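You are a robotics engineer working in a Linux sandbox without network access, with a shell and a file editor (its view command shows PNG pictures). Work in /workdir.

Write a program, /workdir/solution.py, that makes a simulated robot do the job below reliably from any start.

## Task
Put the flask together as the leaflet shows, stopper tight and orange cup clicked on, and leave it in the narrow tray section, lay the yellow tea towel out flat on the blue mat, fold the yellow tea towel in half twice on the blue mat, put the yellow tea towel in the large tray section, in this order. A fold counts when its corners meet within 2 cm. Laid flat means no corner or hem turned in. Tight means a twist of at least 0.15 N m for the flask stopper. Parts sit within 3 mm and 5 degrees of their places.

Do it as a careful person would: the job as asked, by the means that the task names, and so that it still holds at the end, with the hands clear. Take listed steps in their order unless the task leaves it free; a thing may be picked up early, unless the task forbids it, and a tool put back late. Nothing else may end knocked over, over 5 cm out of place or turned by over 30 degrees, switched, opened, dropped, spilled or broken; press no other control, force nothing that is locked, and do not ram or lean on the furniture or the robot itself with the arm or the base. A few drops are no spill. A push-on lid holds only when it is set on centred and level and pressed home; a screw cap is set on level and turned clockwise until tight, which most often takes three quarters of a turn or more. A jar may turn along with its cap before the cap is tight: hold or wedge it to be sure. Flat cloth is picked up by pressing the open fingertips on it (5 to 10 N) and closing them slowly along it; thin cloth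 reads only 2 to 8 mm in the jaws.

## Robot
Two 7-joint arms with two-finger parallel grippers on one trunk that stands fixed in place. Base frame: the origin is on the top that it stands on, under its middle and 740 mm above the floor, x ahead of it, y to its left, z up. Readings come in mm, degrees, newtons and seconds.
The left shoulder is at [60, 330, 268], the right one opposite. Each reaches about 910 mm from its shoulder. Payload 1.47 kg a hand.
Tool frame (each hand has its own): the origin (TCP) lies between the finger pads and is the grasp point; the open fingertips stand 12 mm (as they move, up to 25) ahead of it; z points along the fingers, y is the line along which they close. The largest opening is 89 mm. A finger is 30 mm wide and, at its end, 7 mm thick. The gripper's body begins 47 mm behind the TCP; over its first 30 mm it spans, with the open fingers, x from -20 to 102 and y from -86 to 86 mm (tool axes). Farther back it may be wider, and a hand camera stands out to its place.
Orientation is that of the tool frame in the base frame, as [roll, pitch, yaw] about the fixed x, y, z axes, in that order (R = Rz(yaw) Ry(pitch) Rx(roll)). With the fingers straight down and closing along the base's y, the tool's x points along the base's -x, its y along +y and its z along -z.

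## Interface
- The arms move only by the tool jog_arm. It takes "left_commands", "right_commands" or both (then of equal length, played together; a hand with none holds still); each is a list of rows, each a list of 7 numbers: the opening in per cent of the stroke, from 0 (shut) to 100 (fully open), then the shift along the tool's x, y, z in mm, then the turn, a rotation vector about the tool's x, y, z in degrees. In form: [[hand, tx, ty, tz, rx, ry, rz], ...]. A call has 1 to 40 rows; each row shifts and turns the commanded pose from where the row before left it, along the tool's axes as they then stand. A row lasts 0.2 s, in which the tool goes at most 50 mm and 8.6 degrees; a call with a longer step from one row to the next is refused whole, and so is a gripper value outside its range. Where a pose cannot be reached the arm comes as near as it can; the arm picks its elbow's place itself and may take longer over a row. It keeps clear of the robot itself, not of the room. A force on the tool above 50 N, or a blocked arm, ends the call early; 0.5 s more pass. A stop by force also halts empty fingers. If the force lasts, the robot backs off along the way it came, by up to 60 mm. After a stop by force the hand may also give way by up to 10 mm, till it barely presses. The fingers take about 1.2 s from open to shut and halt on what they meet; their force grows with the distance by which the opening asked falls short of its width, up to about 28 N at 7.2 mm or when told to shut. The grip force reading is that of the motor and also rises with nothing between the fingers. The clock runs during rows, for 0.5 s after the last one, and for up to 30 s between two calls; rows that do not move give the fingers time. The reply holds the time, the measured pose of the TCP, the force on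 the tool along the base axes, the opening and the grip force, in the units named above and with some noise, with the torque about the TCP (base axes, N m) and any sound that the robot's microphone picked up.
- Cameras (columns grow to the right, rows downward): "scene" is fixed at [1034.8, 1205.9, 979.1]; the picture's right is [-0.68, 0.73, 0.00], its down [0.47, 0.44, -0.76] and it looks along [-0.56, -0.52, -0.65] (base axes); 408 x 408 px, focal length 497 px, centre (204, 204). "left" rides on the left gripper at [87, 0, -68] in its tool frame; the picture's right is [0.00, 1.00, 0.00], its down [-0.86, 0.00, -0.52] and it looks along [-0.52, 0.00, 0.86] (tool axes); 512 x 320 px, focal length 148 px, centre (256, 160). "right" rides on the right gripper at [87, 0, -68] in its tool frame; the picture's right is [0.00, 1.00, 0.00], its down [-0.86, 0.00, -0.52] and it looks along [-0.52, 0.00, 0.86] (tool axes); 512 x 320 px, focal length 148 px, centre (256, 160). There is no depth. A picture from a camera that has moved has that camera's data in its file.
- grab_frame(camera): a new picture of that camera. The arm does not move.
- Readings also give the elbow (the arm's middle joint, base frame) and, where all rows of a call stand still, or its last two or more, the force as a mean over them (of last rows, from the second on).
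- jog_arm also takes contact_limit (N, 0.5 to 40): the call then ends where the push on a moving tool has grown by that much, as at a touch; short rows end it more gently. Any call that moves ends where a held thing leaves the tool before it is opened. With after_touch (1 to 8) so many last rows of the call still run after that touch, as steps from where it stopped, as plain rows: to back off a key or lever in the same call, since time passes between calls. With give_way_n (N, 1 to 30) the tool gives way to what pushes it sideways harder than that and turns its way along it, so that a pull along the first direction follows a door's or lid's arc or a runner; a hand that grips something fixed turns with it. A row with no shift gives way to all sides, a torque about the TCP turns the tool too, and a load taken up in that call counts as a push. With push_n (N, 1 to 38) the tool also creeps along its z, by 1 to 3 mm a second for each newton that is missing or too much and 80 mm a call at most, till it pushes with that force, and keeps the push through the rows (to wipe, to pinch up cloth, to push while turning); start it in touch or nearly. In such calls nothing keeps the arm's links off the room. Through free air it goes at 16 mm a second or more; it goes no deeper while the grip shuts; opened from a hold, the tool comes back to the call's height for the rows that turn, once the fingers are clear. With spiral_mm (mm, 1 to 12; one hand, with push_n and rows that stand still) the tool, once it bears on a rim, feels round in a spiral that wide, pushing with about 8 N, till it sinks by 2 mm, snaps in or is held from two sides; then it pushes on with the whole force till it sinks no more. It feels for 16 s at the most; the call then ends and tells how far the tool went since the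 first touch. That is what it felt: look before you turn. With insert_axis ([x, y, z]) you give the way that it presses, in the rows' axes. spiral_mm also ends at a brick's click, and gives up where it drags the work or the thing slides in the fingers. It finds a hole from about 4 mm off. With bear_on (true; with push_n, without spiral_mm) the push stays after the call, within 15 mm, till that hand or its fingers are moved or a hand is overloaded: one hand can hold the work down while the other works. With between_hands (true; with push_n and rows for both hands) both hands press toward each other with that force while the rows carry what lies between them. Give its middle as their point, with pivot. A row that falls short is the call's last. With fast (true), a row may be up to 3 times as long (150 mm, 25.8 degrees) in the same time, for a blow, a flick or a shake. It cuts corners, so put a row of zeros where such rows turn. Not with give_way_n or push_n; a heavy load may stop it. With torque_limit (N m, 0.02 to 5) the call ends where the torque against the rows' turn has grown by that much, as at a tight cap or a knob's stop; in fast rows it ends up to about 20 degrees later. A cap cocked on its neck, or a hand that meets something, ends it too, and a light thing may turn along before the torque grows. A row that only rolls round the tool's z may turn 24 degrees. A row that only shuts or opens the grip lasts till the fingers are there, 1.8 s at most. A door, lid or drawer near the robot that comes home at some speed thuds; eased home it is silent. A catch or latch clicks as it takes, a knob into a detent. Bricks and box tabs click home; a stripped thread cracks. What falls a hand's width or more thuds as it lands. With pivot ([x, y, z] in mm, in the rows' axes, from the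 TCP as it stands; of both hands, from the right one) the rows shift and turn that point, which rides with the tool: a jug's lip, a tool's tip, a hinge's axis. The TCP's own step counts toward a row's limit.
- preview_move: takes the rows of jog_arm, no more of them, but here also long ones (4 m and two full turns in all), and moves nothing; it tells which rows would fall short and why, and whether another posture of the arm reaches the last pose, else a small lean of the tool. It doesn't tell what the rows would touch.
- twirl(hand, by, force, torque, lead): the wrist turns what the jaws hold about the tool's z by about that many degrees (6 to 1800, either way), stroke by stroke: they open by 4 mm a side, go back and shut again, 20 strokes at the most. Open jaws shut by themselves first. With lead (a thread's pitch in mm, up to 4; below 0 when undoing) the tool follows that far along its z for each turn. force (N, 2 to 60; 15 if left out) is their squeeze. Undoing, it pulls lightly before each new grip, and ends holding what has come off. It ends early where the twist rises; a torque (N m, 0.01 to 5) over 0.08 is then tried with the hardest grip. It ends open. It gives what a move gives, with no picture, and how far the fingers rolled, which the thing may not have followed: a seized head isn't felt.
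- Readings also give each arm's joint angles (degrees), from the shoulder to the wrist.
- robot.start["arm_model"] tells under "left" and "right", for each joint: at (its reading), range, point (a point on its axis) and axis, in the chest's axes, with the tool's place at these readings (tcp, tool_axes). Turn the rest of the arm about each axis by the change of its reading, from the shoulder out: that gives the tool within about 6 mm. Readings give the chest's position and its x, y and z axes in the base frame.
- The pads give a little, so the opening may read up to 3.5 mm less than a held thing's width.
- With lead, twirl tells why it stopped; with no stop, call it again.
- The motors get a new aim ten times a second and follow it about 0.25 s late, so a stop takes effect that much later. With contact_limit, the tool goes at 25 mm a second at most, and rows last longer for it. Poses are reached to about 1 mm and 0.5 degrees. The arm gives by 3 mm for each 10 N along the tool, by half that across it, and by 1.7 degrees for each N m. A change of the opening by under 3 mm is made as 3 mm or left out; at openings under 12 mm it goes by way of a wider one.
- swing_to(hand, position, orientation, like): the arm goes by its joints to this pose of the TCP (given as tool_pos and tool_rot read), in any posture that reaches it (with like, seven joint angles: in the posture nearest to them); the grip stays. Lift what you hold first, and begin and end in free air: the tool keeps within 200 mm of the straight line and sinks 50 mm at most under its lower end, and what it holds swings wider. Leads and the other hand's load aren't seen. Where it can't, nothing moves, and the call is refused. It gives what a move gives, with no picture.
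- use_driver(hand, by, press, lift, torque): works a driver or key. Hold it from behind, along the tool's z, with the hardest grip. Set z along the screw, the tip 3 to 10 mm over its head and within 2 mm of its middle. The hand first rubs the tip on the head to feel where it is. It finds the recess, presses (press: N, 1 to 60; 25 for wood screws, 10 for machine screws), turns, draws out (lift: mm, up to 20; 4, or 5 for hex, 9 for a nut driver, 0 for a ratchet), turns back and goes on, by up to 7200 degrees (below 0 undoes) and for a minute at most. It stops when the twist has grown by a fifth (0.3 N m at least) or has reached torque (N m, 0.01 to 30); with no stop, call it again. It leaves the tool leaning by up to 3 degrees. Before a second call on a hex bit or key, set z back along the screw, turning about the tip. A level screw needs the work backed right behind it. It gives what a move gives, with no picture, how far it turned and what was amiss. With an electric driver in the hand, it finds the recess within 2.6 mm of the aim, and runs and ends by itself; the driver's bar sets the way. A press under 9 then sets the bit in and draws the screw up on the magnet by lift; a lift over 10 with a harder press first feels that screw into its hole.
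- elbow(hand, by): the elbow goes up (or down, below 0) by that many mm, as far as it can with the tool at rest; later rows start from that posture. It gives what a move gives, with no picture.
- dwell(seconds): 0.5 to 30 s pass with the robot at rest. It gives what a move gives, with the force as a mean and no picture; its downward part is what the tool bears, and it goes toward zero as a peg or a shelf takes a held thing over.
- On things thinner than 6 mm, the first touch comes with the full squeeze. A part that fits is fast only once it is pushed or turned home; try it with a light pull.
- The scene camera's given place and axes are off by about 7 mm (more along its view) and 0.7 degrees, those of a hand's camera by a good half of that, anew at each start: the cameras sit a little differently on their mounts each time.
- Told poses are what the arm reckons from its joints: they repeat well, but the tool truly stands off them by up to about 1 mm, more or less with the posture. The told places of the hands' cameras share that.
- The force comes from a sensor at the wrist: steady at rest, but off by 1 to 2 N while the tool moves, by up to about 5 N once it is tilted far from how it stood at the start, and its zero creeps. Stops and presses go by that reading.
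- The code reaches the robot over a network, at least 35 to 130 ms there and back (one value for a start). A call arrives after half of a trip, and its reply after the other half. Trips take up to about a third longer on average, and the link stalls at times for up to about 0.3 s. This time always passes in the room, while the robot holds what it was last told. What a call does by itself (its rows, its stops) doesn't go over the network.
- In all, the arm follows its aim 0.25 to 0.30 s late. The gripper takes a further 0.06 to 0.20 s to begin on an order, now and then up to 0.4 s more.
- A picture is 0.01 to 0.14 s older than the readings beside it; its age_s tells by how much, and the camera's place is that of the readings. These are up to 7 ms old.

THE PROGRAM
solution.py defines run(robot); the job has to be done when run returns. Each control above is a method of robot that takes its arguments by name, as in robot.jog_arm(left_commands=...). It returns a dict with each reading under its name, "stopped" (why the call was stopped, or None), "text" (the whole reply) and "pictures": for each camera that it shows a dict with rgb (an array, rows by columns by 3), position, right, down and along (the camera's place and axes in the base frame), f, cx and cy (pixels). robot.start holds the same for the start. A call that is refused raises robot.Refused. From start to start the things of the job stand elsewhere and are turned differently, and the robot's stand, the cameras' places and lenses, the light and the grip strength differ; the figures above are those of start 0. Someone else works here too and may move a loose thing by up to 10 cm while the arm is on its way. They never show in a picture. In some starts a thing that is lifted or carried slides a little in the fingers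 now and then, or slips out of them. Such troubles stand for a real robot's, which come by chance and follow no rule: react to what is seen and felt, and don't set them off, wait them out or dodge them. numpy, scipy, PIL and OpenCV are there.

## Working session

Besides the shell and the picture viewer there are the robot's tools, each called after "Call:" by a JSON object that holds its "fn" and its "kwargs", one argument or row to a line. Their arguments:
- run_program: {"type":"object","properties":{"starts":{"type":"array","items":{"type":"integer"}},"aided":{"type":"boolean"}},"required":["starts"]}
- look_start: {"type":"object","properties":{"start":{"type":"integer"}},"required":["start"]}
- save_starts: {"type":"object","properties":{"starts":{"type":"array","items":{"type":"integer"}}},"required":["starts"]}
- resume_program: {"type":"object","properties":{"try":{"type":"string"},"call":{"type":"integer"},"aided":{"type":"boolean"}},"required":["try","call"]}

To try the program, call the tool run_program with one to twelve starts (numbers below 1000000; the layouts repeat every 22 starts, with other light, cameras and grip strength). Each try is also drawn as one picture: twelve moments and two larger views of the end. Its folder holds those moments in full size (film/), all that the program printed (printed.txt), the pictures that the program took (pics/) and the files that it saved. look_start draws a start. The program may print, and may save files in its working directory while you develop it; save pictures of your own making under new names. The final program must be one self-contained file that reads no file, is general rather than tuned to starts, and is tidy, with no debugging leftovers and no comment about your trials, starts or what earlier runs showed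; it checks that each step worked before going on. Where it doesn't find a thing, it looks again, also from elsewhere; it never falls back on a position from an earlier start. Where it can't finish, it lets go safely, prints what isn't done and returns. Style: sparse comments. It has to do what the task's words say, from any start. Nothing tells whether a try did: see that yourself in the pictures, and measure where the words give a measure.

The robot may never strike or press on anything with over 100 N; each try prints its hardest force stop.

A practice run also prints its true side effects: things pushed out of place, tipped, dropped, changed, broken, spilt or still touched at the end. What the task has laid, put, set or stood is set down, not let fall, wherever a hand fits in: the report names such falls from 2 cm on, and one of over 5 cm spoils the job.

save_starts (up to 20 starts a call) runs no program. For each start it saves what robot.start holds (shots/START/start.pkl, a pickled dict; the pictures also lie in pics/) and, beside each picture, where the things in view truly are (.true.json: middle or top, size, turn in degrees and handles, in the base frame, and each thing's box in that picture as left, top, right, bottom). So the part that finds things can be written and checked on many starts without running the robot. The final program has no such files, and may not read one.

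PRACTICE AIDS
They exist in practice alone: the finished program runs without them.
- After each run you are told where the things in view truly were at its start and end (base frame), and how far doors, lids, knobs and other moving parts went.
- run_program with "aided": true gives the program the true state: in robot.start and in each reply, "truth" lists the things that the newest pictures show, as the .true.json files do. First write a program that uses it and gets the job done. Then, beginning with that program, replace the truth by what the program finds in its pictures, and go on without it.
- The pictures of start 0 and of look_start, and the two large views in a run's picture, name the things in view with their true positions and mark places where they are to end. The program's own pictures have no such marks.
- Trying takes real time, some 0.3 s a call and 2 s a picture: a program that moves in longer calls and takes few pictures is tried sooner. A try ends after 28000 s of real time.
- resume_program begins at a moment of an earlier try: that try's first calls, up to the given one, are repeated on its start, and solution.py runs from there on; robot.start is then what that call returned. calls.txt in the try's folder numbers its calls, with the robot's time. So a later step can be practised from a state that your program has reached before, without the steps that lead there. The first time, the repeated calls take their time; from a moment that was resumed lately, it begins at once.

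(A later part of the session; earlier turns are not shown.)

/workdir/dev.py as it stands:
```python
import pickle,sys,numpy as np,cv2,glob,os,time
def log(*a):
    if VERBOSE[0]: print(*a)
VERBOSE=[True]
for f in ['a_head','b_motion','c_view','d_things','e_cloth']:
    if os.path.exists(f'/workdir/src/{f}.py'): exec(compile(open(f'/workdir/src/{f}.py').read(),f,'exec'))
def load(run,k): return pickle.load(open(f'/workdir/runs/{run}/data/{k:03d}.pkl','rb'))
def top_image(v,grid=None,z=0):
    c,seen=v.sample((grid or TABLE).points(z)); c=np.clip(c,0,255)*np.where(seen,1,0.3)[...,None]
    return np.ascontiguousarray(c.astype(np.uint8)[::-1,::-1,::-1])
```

Call:
{"fn": "run_program", "kwargs": {
  "starts": [0,2,4,5],
  "aided": true
}}

```text
start 0: the program crashed; ended at 108 s after 59 calls; force stops 0; side effects: shorts is still touched; picture: runs/011_start0/film.png
truly, at the start (base frame, mm): narrow tray section top [136.0, 811.0, 6.0], turned 91.0 degrees; flask body middle [148.0, 599.0, 69.0], turned 172.0 degrees; tea strainer middle [475.0, 618.0, 21.0], turned 49.0 degrees; white cup middle [315.0, 630.0, 20.0], turned 86.0 degrees; flask stopper middle [421.0, 658.0, 16.0], turned 103.0 degrees; orange cup middle [236.0, 651.0, 26.0], turned 92.0 degrees; yellow tea towel middle [268.0, 377.0, 19.0], its own corners [[317.0, 342.0, 2.0], [230.0, 299.0, 2.0], [272.0, 347.0, 39.0], [307.0, 548.0, 2.0]], 26% lying open; blue mat top [267.0, 327.0, 1.0], turned 90.0 degrees; large tray section top [305.0, 814.0, 6.0], turned 91.0 degrees; green shorts middle [281.0, -72.0, 30.0], its own corners (two of the hem, then the upper outer ends) [[232.0, -30.0, 1.0], [252.0, -138.0, 1.0], [270.0, -158.0, 35.0], [178.0, -68.0, 2.0]], the middle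 of its top edge [308.0, -154.0, 49.0], 23% lying open
truly, at the end (base frame, mm): narrow tray section top [136.0, 811.0, 6.0], turned 91.0 degrees; flask body middle [148.0, 599.0, 69.0], turned 172.0 degrees; tea strainer middle [475.0, 618.0, 21.0], turned 49.0 degrees; white cup middle [315.0, 630.0, 20.0], turned 86.0 degrees; flask stopper middle [421.0, 658.0, 16.0], turned 103.0 degrees; orange cup middle [236.0, 651.0, 26.0], turned 92.0 degrees; yellow tea towel middle [277.0, 407.0, 13.0], its own corners [[224.0, 471.0, 6.0], [298.0, 502.0, 7.0], [273.0, 199.0, 2.0], [426.0, 254.0, 14.0]], 39% lying open; blue mat top [267.0, 327.0, 1.0], turned 90.0 degrees; large tray section top [305.0, 814.0, 6.0], turned 91.0 degrees; green shorts middle [281.0, -72.0, 29.0], its own corners (two of the hem, then the upper outer ends) [[232.0, -30.0, 1.0], [252.0, -138.0, 1.0], [270.0, -158.0, 34.0], [178.0, -68.0, 2.0]], the middle of its top edge [308.0, -154.0, 42.0], 24% lying open; folded beige shorts middle [286.0, -433.0, 24.0], turned 91.0 degrees; folded blue shorts middle [294.0, -430.0, 8.0], turned 89.0 degrees
Traceback (most recent call last):
  File "solution.py", line 1131, in run
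    TowelWork(bench).run()
    ~~~~~~~~~~~~~~~~~~~~^^
  File "solution.py", line 1051, in run
    span = self.stretch(470, 290, (-90, 90), 500)
  File "solution.py", line 1024, in stretch
    self.lead_pair([(x, z)], span, into, hold=1)
    ~~~~~~~~~~~~~~^^^^^^^^^^^^^^^^^^^^^^^^^^^^^^
  File "solution.py", line 1017, in lead_pair
    return self.lead({h: [pose[h] for pose in poses] for h in (LEFT, RIGHT)}, **options)
           ~~~~~~~~~^^^^^^^^^^^^^^^^^^^^^^^^^^^^^^^^^^^^^^^^^^^^^^^^^^^^^^^^^^^^^^^^^^^^
  File "solution.py", line 995, in lead
    done = self.arms.move({h: [self.pose(h, *mark) for mark in way] for h, way in ways.items()}, step, **options)
                               ~~~~~~~~~^^^^^^^^^^
  File "solution.py", line 960, in pose
    return at(xy, z), self.arms.upright(hand, at(xy, z), into + self.flip[hand])
                                                                ~~~~~~~~~^^^^^^
KeyError: 'right'

start 2: the program ran to its end; ended at 192 s after 95 calls; force stops 0; side effects: none; picture: runs/011_start2/film.png
truly, at the start (base frame, mm): narrow tray section top [130.0, 823.0, 6.0], turned 86.0 degrees; flask body middle [106.0, 649.0, 68.0], turned -89.0 degrees; tea strainer middle [500.0, 694.0, 21.0], turned 52.0 degrees; white cup middle [308.0, 642.0, 20.0], turned 81.0 degrees; flask stopper middle [429.0, 644.0, 16.0], turned 40.0 degrees; orange cup middle [199.0, 641.0, 26.0], turned -113.0 degrees; yellow tea towel middle [230.0, 400.0, 20.0], its own corners [[256.0, 375.0, 2.0], [186.0, 320.0, 2.0], [237.0, 408.0, 27.0], [278.0, 554.0, 2.0]], 26% lying open; blue mat top [267.0, 327.0, 1.0], turned 90.0 degrees; large tray section top [299.0, 812.0, 6.0], turned 86.0 degrees; flask leaflet middle [-73.0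, 646.0, 133.0], turned 91.0 degrees; picnic tray middle [257.0, 815.0, 14.0], turned 86.0 degrees; green shorts middle [281.0, -72.0, 30.0], its own corners (two of the hem, then the upper outer ends) [[232.0, -30.0, 1.0], [252.0, -138.0, 1.0], [270.0, -158.0, 35.0], [178.0, -68.0, 2.0]], the middle of its top edge [308.0, -154.0, 49.0], 23% lying open
truly, at the end (base frame, mm): narrow tray section top [130.0, 823.0, 6.0], turned 86.0 degrees; flask body middle [105.0, 649.0, 68.0], turned -90.0 degrees; tea strainer middle [500.0, 694.0, 21.0], turned 52.0 degrees; white cup middle [308.0, 642.0, 20.0], turned 81.0 degrees; flask stopper middle [429.0, 644.0, 16.0], turned 40.0 degrees; orange cup middle [199.0, 641.0, 26.0], turned -113.0 degrees; yellow tea towel middle [265.0, 207.0, 14.0], its own corners [[457.0, 118.0, 23.0], [179.0, 141.0, 2.0], [246.0, 396.0, 3.0], [337.0, 156.0, 2.0]], 30% lying open; blue mat top [267.0, 327.0, 1.0], turned 90.0 degrees; large tray section top [299.0, 812.0, 6.0], turned 86.0 degrees; green shorts middle [281.0, -72.0, 30.0], its own corners (two of the hem, then the upper outer ends) [[232.0, -30.0, 1.0], [252.0, -138.0, 1.0], [270.0, -158.0, 35.0], [178.0, -68.0, 2.0]], the middle of its top edge [308.0, -154.0, 49.0], 23% lying open; folded beige shorts middle [286.0, -433.0, 24.0], turned 91.0 degrees; folded blue shorts middle [294.0, -430.0, 8.0], turned 89.0 degrees

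start 4: the program ran to its end; ended at 163 s after 84 calls; force stops 0; side effects: picnic towel is still touched; picture: runs/011_start4/film.png
truly, at the start (base frame, mm): narrow tray section top [147.0, 817.0, 6.0], turned 95.0 degrees; flask body middle [84.0, 646.0, 68.0], turned -161.0 degrees; tea strainer middle [474.0, 630.0, 21.0], turned -133.0 degrees; white cup middle [248.0, 626.0, 20.0], turned 17.0 degrees; flask stopper middle [356.0, 645.0, 16.0], turned -67.0 degrees; orange cup middle [169.0, 645.0, 26.0], turned 98.0 degrees; yellow tea towel middle [300.0, 405.0, 18.0], its own corners [[337.0, 373.0, 2.0], [263.0, 321.0, 2.0], [177.0, 523.0, 2.0], [395.0, 544.0, 2.0]], 32% lying open; blue mat top [267.0, 327.0, 1.0], turned 90.0 degrees; large tray section top [316.0, 831.0, 6.0], turned 95.0 degrees; flask leaflet middle [-75.0, 638.0, 133.0], turned 89.0 degrees; picnic tray middle [274.0, 827.0, 14.0], turned 95.0 degrees; green shorts middle [281.0, -72.0, 30.0], its own corners (two of the hem, then the upper outer ends) [[232.0, -30.0, 1.0], [252.0, -138.0, 1.0], [270.0, -158.0, 35.0], [178.0, -68.0, 2.0]], the middle of its top edge [308.0, -154.0, 49.0], 23% lying open
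truly, at the end (base frame, mm): narrow tray section top [147.0, 817.0, 6.0], turned 95.0 degrees; flask body middle [84.0, 646.0, 68.0], turned -161.0 degrees; tea strainer middle [474.0, 630.0, 21.0], turned -133.0 degrees; white cup middle [248.0, 626.0, 20.0], turned 17.0 degrees; flask stopper middle [356.0, 645.0, 16.0], turned -67.0 degrees; orange cup middle [169.0, 645.0, 26.0], turned 98.0 degrees; yellow tea towel middle [275.0, 454.0, 101.0], its own corners [[354.0, 437.0, 2.0], [219.0, 246.0, 2.0], [256.0, 547.0, 22.0], [292.0, 534.0, 253.0]], 24% lying open; blue mat top [267.0, 327.0, 1.0], turned 90.0 degrees; large tray section top [316.0, 831.0, 6.0], turned 95.0 degrees; green shorts middle [281.0, -72.0, 30.0], its own corners (two of the hem, then the upper outer ends) [[232.0, -30.0, 1.0], [252.0, -138.0, 1.0], [270.0, -158.0, 35.0], [178.0, -68.0, 2.0]], the middle of its top edge [308.0, -154.0, 49.0], 23% lying open; picnic tray middle [274.0, 827.0, 14.0], turned 95.0 degrees; flask leaflet middle [-75.0, 638.0, 133.0], turned 89.0 degrees
the left hand does not reach [202. 534. 270.]

start 5: the program ran to its end; ended at 149 s after 82 calls; force stops 0; side effects: picnic towel is still touched; picture: runs/011_start5/film.png
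truly, at the start (base frame, mm): narrow tray section top [174.0, 829.0, 6.0], turned 87.0 degrees; flask body middle [145.0, 653.0, 68.0], turned -177.0 degrees; tea strainer middle [419.0, 666.0, 21.0], turned 12.0 degrees; white cup middle [317.0, 652.0, 20.0], turned -90.0 degrees; flask stopper middle [433.0, 603.0, 16.0], turned -45.0 degrees; orange cup middle [245.0, 653.0, 26.0], turned 89.0 degrees; yellow tea towel middle [285.0, 378.0, 21.0], its own corners [[318.0, 351.0, 2.0], [250.0, 287.0, 3.0], [298.0, 381.0, 40.0], [339.0, 512.0, 2.0]], 25% lying open; blue mat top [267.0, 327.0, 1.0], turned 90.0 degrees; large tray section top [342.0, 819.0, 6.0], turned 87.0 degrees; flask leaflet middle [-44.0, 669.0, 133.0], turned 85.0 degrees; green shorts middle [281.0, -72.0, 30.0], its own corners (two of the hem, then the upper outer ends) [[232.0, -30.0, 1.0], [252.0, -138.0, 1.0], [270.0, -158.0, 35.0], [178.0, -68.0, 2.0]], the middle of its top edge [308.0, -154.0, 49.0], 23% lying open; picnic tray middle [300.0, 822.0, 14.0], turned 87.0 degrees
truly, at the end (base frame, mm): narrow tray section top [174.0, 829.0, 6.0], turned 87.0 degrees; flask body middle [145.0, 653.0, 68.0], turned -177.0 degrees; tea strainer middle [419.0, 666.0, 21.0], turned 12.0 degrees; white cup middle [317.0, 652.0, 20.0], turned -90.0 degrees; flask stopper middle [433.0, 603.0, 16.0], turned -45.0 degrees; orange cup middle [245.0, 653.0, 26.0], turned 89.0 degrees; yellow tea towel middle [355.0, 351.0, 22.0], its own corners [[346.0, 283.0, 25.0], [194.0, 503.0, 16.0], [337.0, 228.0, 80.0], [516.0, 272.0, -44.0]], 39% lying open; blue mat top [267.0, 327.0, 1.0], turned 90.0 degrees; large tray section top [342.0, 819.0, 6.0], turned 87.0 degrees; flask leaflet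 middle [-44.0, 669.0, 133.0], turned 85.0 degrees; picnic tray middle [300.0, 822.0, 14.0], turned 87.0 degrees; green shorts middle [282.0, -72.0, 30.0], its own corners (two of the hem, then the upper outer ends) [[232.0, -30.0, 1.0], [252.0, -138.0, 1.0], [271.0, -159.0, 36.0], [178.0, -69.0, 2.0]], the middle of its top edge [309.0, -155.0, 49.0], 24% lying open
the left hand does not reach [300. 500. 320.]
```

```bash
cd /workdir; for s in 0 2 4 5; do echo == $s; grep -E "^(pinch|length|span|flaps|box)|TOWEL|PIC" runs/011_start$s/trace.txt | cut -c1-260 | tail -n +9; done
```

```text
== 0
  PIC 9 left
   TOWEL [[317, 342, 2], [230, 299, 2], [272, 347, 39], [307, 548, 2]] 0.26 52.0
pinch {'left': (array([300., 527.]), -105, 0.0, 'c3@22')}
  PIC 10 left
   TOWEL [[317, 342, 2], [230, 299, 2], [272, 348, 38], [307, 550, 2]] 0.26 52.0
pinch {'left': (array([263., 282.]), 81, 3.5, 'c1@37')}
  PIC 11 right
   TOWEL [[225, 471, 4], [298, 503, 4], [277, 198, 2], [426, 253, 12]] 0.39 49.0
length 356.7035884316276
  PIC 12 left
   TOWEL [[224, 471, 6], [298, 502, 7], [277, 198, 2], [426, 254, 14]] 0.39 49.0
pinch {'left': (array([279., 219.]), 78, 0.0, 'c2@21')}
  PIC 13 left
   TOWEL [[224, 471, 6], [298, 502, 7], [273, 199, 2], [426, 254, 14]] 0.39 49.0
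== 2
  PIC 9 left
   TOWEL [[256, 375, 2], [186, 320, 2], [237, 408, 27], [278, 554, 2]] 0.26 58.0
pinch {'left': (array([256., 541.]), -105, 4.4, 'c3@25')}
  PIC 10 right
   TOWEL [[406, 186, 2], [381, 103, 2], [268, 454, 2], [215, 557, 11]] 0.38 36.0
length 468.012831020689
pinch {'right': (array([367., 120.]), 127, 5.3, 'c1@21')}
span 483.40000000000003 stopped in row 9 (right hand): the force on the tool changed by as much as was asked; the commanded pose now lies on the row's line, as far along as the tool got 2.0 2.4
  PIC 11 scene
  PIC 12 right
   TOWEL [[372, 191, 13], [266, 81, 2], [411, 463, 2], [228, 589, 5]] 0.54 26.0
flaps [(array([410., 466.]), 218, 'c2@3'), (array([370., 192.]), 410, 'c0@2')]
pinch {'right': (array([350., 200.]), 158, 2.7, 'c0@24')}
span 398.79999999999995 stopped in row 4 (right hand): the force on the tool changed by as much as was asked; the commanded pose now lies on the row's line, as far along as the tool got 2.0 2.7
  PIC 13 scene
  PIC 14 left
   TOWEL [[457, 113, 14], [167, 134, 11], [230, 544, 2], [471, 517, 3]] 0.9 25.0
box [321. 341.] [297. 447.] -4 0.904
pinch {'left': (array([229., 544.]), -54, 3.6, 'c2@1'), 'right': (array([176., 143.]), 43, 0.0, 'c1@12')}
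span 407.5 None 2.7 0.0
  PIC 15 left
   TOWEL [[380, 210, 4], [214, 456, 6], [176, 524, 3], [435, 598, 1]] 0.52 33.0
box [341. 391.] [280. 372.] 13 0.658
pinch {'left': (array([422., 580.]), -124, 0.0, 'c3@22'), 'right': (array([386., 234.]), 91, 2.4, 'c0@24')}
span 408.59999999999997 None 0.0 2.4
  PIC 16 left
   TOWEL [[457, 118, 23], [179, 141, 2], [246, 396, 3], [337, 156, 2]] 0.3 55.0
box [259. 196.] [228. 375.] 36 0.525
== 4
  PIC 9 left
   TOWEL [[337, 373, 2], [263, 321, 2], [177, 523, 2], [395, 544, 2]] 0.32 55.0
pinch {'left': (array([195., 511.]), -30, 0.0, 'c2@21')}
  PIC 10 left
   TOWEL [[337, 373, 2], [263, 321, 2], [174, 518, 2], [395, 544, 2]] 0.32 55.0
pinch {'left': (array([260., 321.]), 74, 2.9, 'c1@2')}
  PIC 11 right
   TOWEL [[346, 414, 2], [234, 496, 2], [285, 202, 7], [330, 201, 4]] 0.3 48.0
length 359.79617841216714
  PIC 12 left
   TOWEL [[346, 414, 2], [234, 496, 2], [284, 201, 6], [330, 200, 3]] 0.31 46.0
pinch {'left': (array([284., 221.]), 70, 4.8, 'c2@19')}
  PIC 13 right
   TOWEL [[305, 237, 2], [459, 155, 2], [263, 253, 5], [241, 511, 2]] 0.49 35.0
length 456.55249424354264
pinch {'right': (array([443., 171.]), 131, 1.6, 'c1@21')}
span 493.70000000000005 stopped in row 11 (left hand): the force on the tool changed by as much as was asked; the commanded pose now lies on the row's line, as far along as the tool got 1.9 0.8
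  PIC 14 scene
  PIC 15 right
   TOWEL [[349, 296, 3], [174, 140, 4], [444, 434, 21], [234, 565, 19]] 0.54 38.0
flaps [(array([446., 444.]), 262, 'c2@10')]
pinch {'right': (array([425., 436.]), -159, 0.0, 'c2@18')}
span 407.6 None 1.9 0.0
  PIC 16 scene
== 5
  PIC 9 left
   TOWEL [[318, 351, 2], [250, 287, 3], [298, 381, 40], [339, 512, 2]] 0.25 59.0
pinch {'left': (array([325., 509.]), -119, 0.0, 'c3@13')}
  PIC 10 left
   TOWEL [[318, 351, 2], [249, 287, 2], [301, 391, 33], [334, 518, 2]] 0.26 58.0
pinch {'left': (array([233., 300.]), 41, 3.6, 'c1@21')}
  PIC 11 right
   TOWEL [[340, 281, 16], [192, 514, 8], [322, 229, 7], [537, 266, -29]] 0.41 40.0
length 429.2083526680253
pinch {'right': (array([517., 268.]), 141, 0.0, 'c3@20')}
  PIC 12 left
   TOWEL [[340, 281, 17], [193, 509, 14], [336, 226, 7], [524, 281, -47]] 0.41 33.0
pinch {'left': (array([342., 245.]), 74, 0.0, 'c2@20')}
  PIC 13 left
   TOWEL [[339, 282, 16], [193, 509, 13], [334, 227, 5], [527, 279, -43]] 0.41 34.0
span 498.6 None 36.0 36.0
  PIC 14 scene
  PIC 15 right
   TOWEL [[339, 282, 16], [193, 509, 13], [334, 227, 5], [527, 279, -43]] 0.41 34.0
flaps [(array([538., 266.]), 447, 'c3@17'), (array([336., 224.]), 374, 'c2@3')]
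pinch {'right': (array([343., 245.]), 70, 3.2, 'c2@20')}
```

View /workdir/runs/011_start2/film.png

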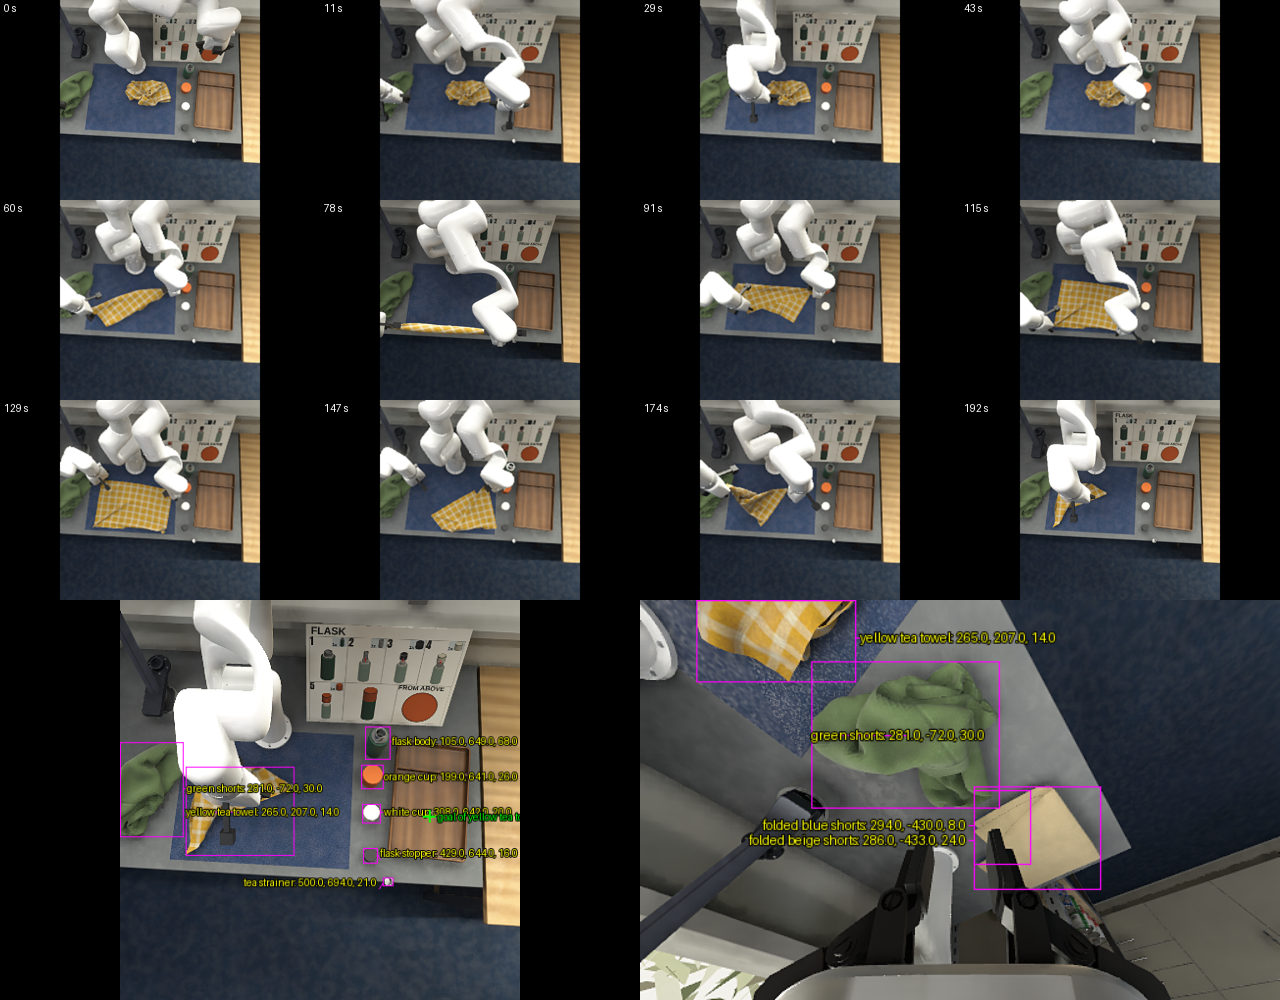

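```bash
cd /workdir && grep -B7 "^pinch" runs/011_start4/trace.txt | cut -c1-250 | head -60; cat src/x2.py | head -50
```

```text
  PIC 9 left
   TOWEL [[337, 373, 2], [263, 321, 2], [177, 523, 2], [395, 544, 2]] 0.32 55.0
  [33.6|30] swing_to  L p[194.8,511.4,129.9] r[-160,-2,150] F[-0.2,0.2,1.0] M-0.01 w88.8 g0 q[-52,-23,-2,155,0,68,97] 
  [35.1|31] jog_arm  L p[194.6,511.0,75.2] r[-160,-2,150] F[-0.2,0.1,0.7] M0.0 w31.7 g0 q[-52,-15,-2,159,0,56,97] 
  [37.5|34] jog_arm {'contact_limit': 4} L p[194.7,510.9,33.6] r[-160,-2,150] F[-0.1,0.1,2.0] M-0.01 w31.7 g0 q[-51,-6,-2,160,0,46,97] 
  [38.9|37] jog_arm {'push_n': 7} L p[195.6,512.2,32.2] r[-160,-2,150] F[0.1,1.4,5.3] M0.0 w32.0 g0 q[-51,-6,-2,160,0,45,97] 
  [40.9|42] jog_arm {'push_n': 7} L p[193.8,509.3,27.3] r[-160,-2,150] F[-0.4,0.0,6.5] M-0.01 w0.0 g22 q[-51,-6,-2,161,0,44,96] 
pinch {'left': (array([195., 511.]), -30, 0.0, 'c2@21')}
--
  PIC 10 left
   TOWEL [[337, 373, 2], [263, 321, 2], [174, 518, 2], [395, 544, 2]] 0.32 55.0
  [51.3|54] swing_to  L p[259.6,320.8,129.8] r[-160,4,75] F[-0.1,0.4,0.5] M0.02 w36.0 g0 q[1,-30,1,160,0,70,76] 
  [52.3|56] jog_arm  L p[260.7,320.9,74.8] r[-151,7,76] F[-0.3,-0.2,-0.2] M-0.03 w32.0 g0 q[1,-10,2,156,0,64,76] 
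  [54.8|64] jog_arm {'contact_limit': 4} L p[260.3,320.7,41.3] r[-151,7,76] F[-0.9,0.0,1.5] M-0.01 w32.0 g0 q[1,-4,2,157,0,57,76] ["stopped in row 9 (left hand): the force on the tool changed by as much as was asked; the commanded pose now lies on th
  [56.2|69] jog_arm {'push_n': 7} L p[259.8,320.8,38.0] r[-151,7,76] F[0.9,-0.8,4.0] M-0.03 w32.3 g0 q[1,-3,2,157,0,56,76] 
  [63.0|91] jog_arm {'push_n': 7} L p[255.9,320.6,32.6] r[-151,6,75] F[0.9,0.6,7.5] M-0.03 w2.9 g11 q[1,-3,2,158,0,54,77] 
pinch {'left': (array([260., 321.]), 74, 2.9, 'c1@2')}
--
  PIC 12 left
   TOWEL [[346, 414, 2], [234, 496, 2], [284, 201, 6], [330, 200, 3]] 0.31 46.0
  [89.0|168] swing_to  L p[283.6,220.1,130.1] r[-170,-1,70] F[-0.3,0.1,0.5] M-0.01 w35.5 g0 q[25,-28,1,159,1,59,95] 
  [90.0|169] jog_arm  L p[283.7,220.6,74.8] r[-160,-2,70] F[-0.2,0.1,0.3] M-0.01 w31.7 g0 q[24,-10,2,155,0,56,96] 
  [92.3|172] jog_arm {'contact_limit': 4} L p[283.8,220.6,33.6] r[-160,-2,70] F[-0.8,0.4,2.5] M-0.03 w31.7 g0 q[24,-3,2,156,0,46,96] 
  [93.7|175] jog_arm {'push_n': 7} L p[284.7,219.9,32.1] r[-161,-2,70] F[2.0,1.0,6.1] M0.0 w32.0 g0 q[24,-2,3,156,0,46,96] 
  [100.5|192] jog_arm {'push_n': 7} L p[282.8,221.0,30.1] r[-160,-2,70] F[-1.1,0.1,9.3] M-0.02 w4.8 g28 q[24,-2,2,156,0,46,96] 
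pinch {'left': (array([284., 221.]), 70, 4.8, 'c2@19')}
--
   TOWEL [[305, 237, 2], [459, 155, 2], [263, 253, 5], [241, 511, 2]] 0.49 35.0
length 456.55249424354264
  [119.2|250] swing_to  R p[443.9,170.7,130.2] r[-180,0,131] F[0.3,0.5,-0.2] M0.0 w36.0 g0 q[52,37,0,82,0,62,-79] 
  [120.1|253] jog_arm  R p[444.1,170.8,76.4] r[-180,0,131] F[0.4,0.2,0.3] M0.01 w32.0 g0 q[52,41,1,84,-1,55,-78] 
  [122.5|259] jog_arm {'contact_limit': 4} R p[443.4,170.3,32.3] r[-180,0,131] F[0.1,0.3,0.2] M0.0 w32.0 g0 q[52,44,1,86,-1,50,-78] 
  [123.9|262] jog_arm {'push_n': 7} R p[444.4,171.3,27.4] r[180,0,131] F[-1.4,-2.2,7.6] M0.01 w32.3 g1 q[52,45,1,85,-1,50,-78] 
  [126.5|269] jog_arm {'push_n': 7} R p[444.5,172.6,27.6] r[180,0,131] F[-0.9,-1.1,7.7] M0.01 w1.6 g28 q[51,45,1,85,-1,50,-78] 
pinch {'right': (array([443., 171.]), 131, 1.6, 'c1@21')}
--
   TOWEL [[349, 296, 3], [174, 140, 4], [444, 434, 21], [234, 565, 19]] 0.54 38.0
flaps [(array([446., 444.]), 262, 'c2@10')]
  [145.5|327] swing_to  R p[425.2,435.8,130.1] r[-150,-28,14] F[0.5,0.7,0.8] M0.02 w36.0 g0 q[64,65,2,50,-2,25,44] 
  [146.7|330] jog_arm  R p[425.5,436.0,75.3] r[-150,-28,14] F[0.4,0.3,0.4] M0.03 w32.0 g0 q[64,71,1,48,-2,21,44] 
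  [149.4|337] jog_arm {'contact_limit': 4} R p[426.3,436.3,38.3] r[-150,-28,14] F[0.8,0.4,1.5] M0.05 w32.0 g0 q[64,77,1,43,-2,20,44] ["stopped in row 9 (right hand): the force on the tool changed by as much as was asked; the commanded pose now lies o
  [150.8|341] jog_arm {'push_n': 7} R p[428.5,439.8,37.2] r[-150,-28,14] F[0.7,-1.9,5.4] M0.03 w32.0 g0 q[64,79,1,39,-2,21,44] 
  [152.6|346] jog_arm {'push_n': 7} R p[428.8,442.3,30.4] r[-150,-28,14] F[0.8,-0.1,1.6] M0.07 w0.0 g22 q[64,83,1,32,-2,24,44] 
pinch {'right': (array([425., 436.]), -159, 0.0, 'c2@18')}

def pinch(arms, spots, opening=40, push=7):
    for h in spots: arms.grip[h] = arms.percent(opening)
    arms.move({h: [(at(xy, 130), R)] for h, (xy, R) in spots.items()}, around=True)
    arms.move({h: [(at(xy, 34), R)] for h, (xy, R) in spots.items()})
    arms.jog({h: arms.still(h, 6) for h in spots}, push_n=push)
    g = arms.percent(opening)
    for h in spots: arms.grip[h] = 0
    arms.jog({h: [[g * 0.5, 0, 0, 0, 0, 0, 0]] + arms.still(h, 2) for h in spots}, push_n=push)

def pick_yaw(arms, hand, xy, yaw):
    o = arms.outward(hand, xy)
    return o + wrap(yaw - o, 180)

def tool(arms, hand, xy, yaw):
    r = dist(xy[:2], arms.chain[hand].base)
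    lean = np.degrees(np.arcsin(np.clip((245 - r) / 247, 0, 0.6)))
    return down(yaw, lean, arms.outward(hand, xy) + 180)

def survey(arms, tag):
    arms.move({LEFT: [(at((330, 330), 360), down(0))], RIGHT: [(at((330, -60), 300), down(50))]}, around=True)
    arms.look(LEFT)
    T = arms.truth['yellow tea towel']; print(tag, T['own_corners'], T['lies_open'], T['top_z'])
    return np.array(T['own_corners']), np.array(T['centre'])

def release(arms, hands):
    arms.set_grip({h: 45 for h in hands})
    arms.move({h: [(arms.pos(h) + UP * 110, None)] for h in hands})

def lay_one(arms, xy, yaw):
    pinch(arms, {LEFT: (xy, tool(arms, LEFT, xy, pick_yaw(arms, LEFT, xy, yaw)))})
    arms.move({LEFT: [(arms.pos(LEFT) + UP * 150, None), (at((350, 560), 530), down(0))]}, hold=4)
    arms.move({LEFT: [(at((350, 480), 380), None), (at((350, 230), 130), None), (at((350, 90), 40), None)]}, step=35)
    release(arms, [LEFT])

def run(robot):
    arms = Arms(robot)
    arms.move({LEFT: [(at((250, 600), 340), down(60))], RIGHT: [(at((330, -60), 300), down(50))]}, around=True)
    c, m = survey(arms, 'start')
    k = np.argmax(np.linalg.norm((c - m)[:, :2], axis=1) - 1000 * (np.linalg.norm(c[:, :2] - (60, 330), axis=1) < 200))
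    d = unit((m - c[k])[:2])
    lay_one(arms, c[k][:2] + 22 * d, heading(d) + 90)
    c, m = survey(arms, 'first')
    k = np.argmax(c[:, 1])
    d = unit((m - c[k])[:2])
    lay_one(arms, c[k][:2] + 22 * d, heading(d) + 90)
    c, m = survey(arms, 'second')
    spots = {}
    for h, j in ((RIGHT, k), (LEFT, (k + 2) % 4)):
        d = unit((m - c[j])[:2]); xy = c[j][:2] + 22 * d
```

```bash
cd /workdir && cat src/base0.py | sed -n 1,48p; cat src/x1.py; ls runs; grep -h -i "pinch" runs/00[1-7]*/trace.txt runs/00[1-7]*/printed.txt 2>/dev/null | cut -c1-200 | head -30
```

```text
import time
import numpy as np
import cv2
from scipy.spatial.transform import Rotation as Rot

def unit(v):
    v = np.asarray(v, float)
    return v / np.linalg.norm(v)

def frame(z, x):
    z = unit(z)
    x = np.asarray(x, float)
    x = unit(x - z * (x @ z))
    return np.column_stack([x, np.cross(z, x), z])

def down(yaw=0.0):
    a = np.radians(yaw)
    return frame([0, 0, -1], [-np.cos(a), -np.sin(a), 0])

class Bot:
    def __init__(self, robot):
        self.robot = robot
        self.r = robot.start
        self.grip = {h: 100.0 if self.r[h + '_grip_width'] > 80 else 0.0 for h in ('left', 'right')}
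    def pos(self, h): return np.array(self.r[h + '_tool_pos'], float)
    def rot(self, h): return Rot.from_euler('xyz', self.r[h + '_tool_rot'], degrees=True).as_matrix()
    def rows(self, h, way, step=45, turn=8):
        p, R = self.pos(h), self.rot(h)
        out = []
        for q, Q in way:
            q = np.asarray(q, float)
            Q = R if Q is None else Q
            w = Rot.from_matrix(R.T @ Q).as_rotvec(degrees=True)
            n = int(max(1, np.ceil(np.linalg.norm(q - p) / step), np.ceil(np.linalg.norm(w) / turn)))
            for i in range(n):
                out.append([self.grip[h], *(R.T @ (q - p) / n), *(w / n)])
                R = R @ Rot.from_rotvec(w / n, degrees=True).as_matrix()
            p = q
        return [[float(v) for v in r] for r in out]
    def jog(self, **kw):
        t0 = time.time()
        self.r = self.robot.jog_arm(**kw)
        return self.r
    def go(self, h, p, R=None, step=45, turn=8, **kw):
        rows = self.rows(h, [(p, R)], step, turn)
        for i in range(0, len(rows), 40):
            self.jog(**{h + '_commands': rows[i:i + 40]}, **kw)
        return self.r

def pinch(arms, hand, xy, yaw, opening=40, push=7, rows=8):
    arms.grip[hand] = arms.percent(opening)
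    arms.go(hand, at(xy, 110), down(yaw), around=True)
    arms.go(hand, at(xy, 45))
    arms.go(hand, at(xy, 10), step=5, contact_limit=4)
    arms.jog({hand: arms.still(hand, 4)}, push_n=push)
    g = arms.grip[hand]
    arms.grip[hand] = 0
    arms.jog({hand: [[g * (1 - (i + 1) / rows), 0, 0, 0, 0, 0, 0] for i in range(rows)] + arms.still(hand, 3)}, push_n=push)

def run(robot):
    arms = Arms(robot)
    arms.move({LEFT: [(at((250, 600), 330), down(60))], RIGHT: [(at((330, -20), 300), down(50))]}, around=True)
    arms.go(LEFT, at((330, 350), 200), down(0), around=True)
    arms.look(LEFT); arms.look('scene')
    T = arms.truth['yellow tea towel']; print(T)
    c = np.array(T['own_corners']); m = np.array(T['centre'])
    k = np.argmax(np.linalg.norm((c - m)[:, :2], axis=1))
    d = unit((m - c[k])[:2])
    xy = c[k][:2] + 25 * d
    yaw = heading(d) + 90
    if abs(wrap(yaw - arms.outward(LEFT, xy))) > 90: yaw += 180
    pinch(arms, LEFT, xy, yaw)
    arms.look(LEFT)
    arms.shift(LEFT, UP * 60, step=20)
    arms.look(LEFT)
    arms.go(LEFT, at((330, 330), 480), down(0), step=30)
    arms.call('dwell', seconds=1.5)
    arms.look('scene'); print(arms.truth['yellow tea towel'])
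    arms.go(RIGHT, at((330, 60), 300), frame([0, 1, -0.0], [0, 0, 1]))
    arms.look(RIGHT); print(arms.truth['yellow tea towel'])
    arms.look(LEFT)
002_start1
004_start1
005_start1
006_start1
006_start2
006_start3
006_start4
007_start4
008_start2
008_start7
009_start0
009_start1
009_start10
009_start11
009_start2
009_start3
009_start4
009_start5
009_start6
009_start7
009_start8
009_start9
010_start1
010_start4
010_start7
011_start0
011_start2
011_start4
011_start5
```

```bash
cd /workdir && for s in 0 2 4 5; do grep -B1 "^pinch" runs/011_start$s/trace.txt | grep -v "^--" | sed -E 's/q\[[^]]*\]//g; s/jog_arm \{.push_n.: 7\}//; s/array//g' | cut -c1-200 | paste - - ; done
```

```text
  [42.0|48]  L p[300.6,527.4,27.7] r[-180,0,75] F[-2.8,1.8,8.0] M-0.01 w0.0 g23  	pinch {'left': (([300., 527.]), -105, 0.0, 'c3@22')}
  [64.0|99]  L p[257.2,283.1,31.7] r[-151,-2,81] F[1.5,-0.4,7.1] M0.01 w3.5 g8  	pinch {'left': (([263., 282.]), 81, 3.5, 'c1@37')}
  [97.9|181]  L p[277.1,220.4,27.9] r[-160,-5,77] F[0.4,-0.6,2.9] M0.0 w0.0 g23  	pinch {'left': (([279., 219.]), 78, 0.0, 'c2@21')}
  [43.1|57]  L p[257.1,540.6,28.8] r[-175,8,76] F[1.5,-0.8,7.2] M0.0 w4.4 g6  	pinch {'left': (([256., 541.]), -105, 4.4, 'c3@25')}
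  [71.3|154]  R p[368.8,121.2,28.5] r[180,0,126] F[1.0,-0.3,6.5] M-0.01 w5.3 g3  	pinch {'right': (([367., 120.]), 127, 5.3, 'c1@21')}
  [102.8|247]  R p[350.4,201.4,27.3] r[179,0,158] F[-0.4,0.3,7.0] M0.01 w2.7 g6  	pinch {'right': (([350., 200.]), 158, 2.7, 'c0@24')}
  [136.9|314]  L p[228.8,544.0,28.1] r[-170,3,126] F[-0.9,-0.5,7.4] M0.03 w3.6 g7  R p[176.4,145.4,26.8] r[180,0,43] F[-0.7,-0.3,7.1] M0.01 w0.0 g23  	pinch {'left': (([229., 544.]), -54, 3.6, 'c2@1'), 'right': (([176., 143.]), 43, 0.0, 'c1@12')}
  [170.4|384]  L p[423.4,580.8,26.6] r[180,0,56] F[0.1,0.0,6.9] M0.01 w0.0 g23  R p[386.2,236.4,27.3] r[180,0,91] F[-0.2,0.4,6.4] M0.02 w2.4 g28  	pinch {'left': (([422., 580.]), -124, 0.0, 'c3@22'), 'right': (([386., 234.]), 91, 2.4, 'c0@24')}
  [40.9|42]  L p[193.8,509.3,27.3] r[-160,-2,150] F[-0.4,0.0,6.5] M-0.01 w0.0 g22  	pinch {'left': (([195., 511.]), -30, 0.0, 'c2@21')}
  [63.0|91]  L p[255.9,320.6,32.6] r[-151,6,75] F[0.9,0.6,7.5] M-0.03 w2.9 g11  	pinch {'left': (([260., 321.]), 74, 2.9, 'c1@2')}
  [100.5|192]  L p[282.8,221.0,30.1] r[-160,-2,70] F[-1.1,0.1,9.3] M-0.02 w4.8 g28  	pinch {'left': (([284., 221.]), 70, 4.8, 'c2@19')}
  [126.5|269]  R p[444.5,172.6,27.6] r[180,0,131] F[-0.9,-1.1,7.7] M0.01 w1.6 g28  	pinch {'right': (([443., 171.]), 131, 1.6, 'c1@21')}
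  [152.6|346]  R p[428.8,442.3,30.4] r[-150,-28,14] F[0.8,-0.1,1.6] M0.07 w0.0 g22  	pinch {'right': (([425., 436.]), -159, 0.0, 'c2@18')}
  [43.2|53]  L p[327.5,509.3,27.5] r[180,0,61] F[0.7,-0.9,7.0] M-0.03 w0.0 g2  	pinch {'left': (([325., 509.]), -119, 0.0, 'c3@13')}
  [64.5|104]  L p[230.8,301.2,31.7] r[-156,18,45] F[1.7,-0.3,7.2] M-0.01 w3.6 g5  	pinch {'left': (([233., 300.]), 41, 3.6, 'c1@21')}
  [89.8|175]  R p[518.3,270.7,14.9] r[170,0,141] F[0.2,-0.3,0.1] M0.0 w0.0 g19  	pinch {'right': (([517., 268.]), 141, 0.0, 'c3@20')}
  [109.0|203]  L p[342.7,245.1,27.7] r[-170,0,74] F[0.7,-0.2,6.5] M-0.02 w0.0 g19  	pinch {'left': (([342., 245.]), 74, 0.0, 'c2@20')}
  [147.7|273]  R p[345.3,246.4,28.1] r[180,0,70] F[0.4,-2.2,8.0] M-0.02 w3.2 g6  	pinch {'right': (([343., 245.]), 70, 3.2, 'c2@20')}
```

```bash
cd /workdir && sed -n 55,75p runs/011_start2/calls.txt | cut -c1-150; ls runs/011_start2 runs/011_start2/pics | head -50; python3 - <<'E'
from dev import *
ims=[]
for k in (12,14):
    d=load('011_start2',k); ims.append(cv2.resize(d['picture']['rgb'][...,::-1],None,fx=2,fy=2,interpolation=cv2.INTER_CUBIC))
cv2.imwrite('viz/m.png',np.vstack(ims))
print(d['truth']['yellow tea towel'])
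E
```

```text
55 111.9 s jog_arm
56 113.3 s jog_arm
57 114.5 s jog_arm
58 115.3 s jog_arm
59 117.5 s swing_to
60 119.1 s swing_to
61 119.1 s grab_frame
62 121.4 s swing_to
63 123.1 s swing_to
64 124.1 s jog_arm
65 126.5 s jog_arm
66 128.9 s jog_arm
67 130.3 s jog_arm
68 136.9 s jog_arm
69 138.0 s jog_arm
70 140.4 s jog_arm
71 141.6 s jog_arm
72 146.6 s jog_arm
73 148.0 s jog_arm
74 150.2 s jog_arm
75 151.0 s jog_arm
runs/011_start2:
calls.txt
data
film
film.png
pics
printed.txt
solution.py
trace.txt

runs/011_start2/pics:
000_left.json
000_left.png
000_right.json
000_right.png
000_scene.json
000_scene.png
003_left.json
003_left.png
006_left.json
006_left.png
008_right.json
008_right.png
011_right.json
011_right.png
013_right.json
013_right.png
017_left.json
017_left.png
020_left.json
020_left.png
022_left.json
022_left.png
025_left.json
025_left.png
038_right.json
038_right.png
050_scene.json
050_scene.png
057_right.json
057_right.png
068_scene.json
068_scene.png
076_left.json
076_left.png
098_left.json
098_left.png
118_left.json
118_left.png
{'name': 'yellow tea towel', 'centre': [326.0, 336.0, 4.0], 'corners': [[464.0, 530.0, 6.0], [219.0, 549.0, 10.0], [167.0, 134.0, 11.0], [457.0, 113.0, 14.0]], 'top_z': 25.0, 'own_corners': [[457.0, 113.0, 14.0], [167.0, 134.0, 11.0], [230.0, 544.0, 2.0], [471.0, 517.0, 3.0]], 'lies_open': 0.9}
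```

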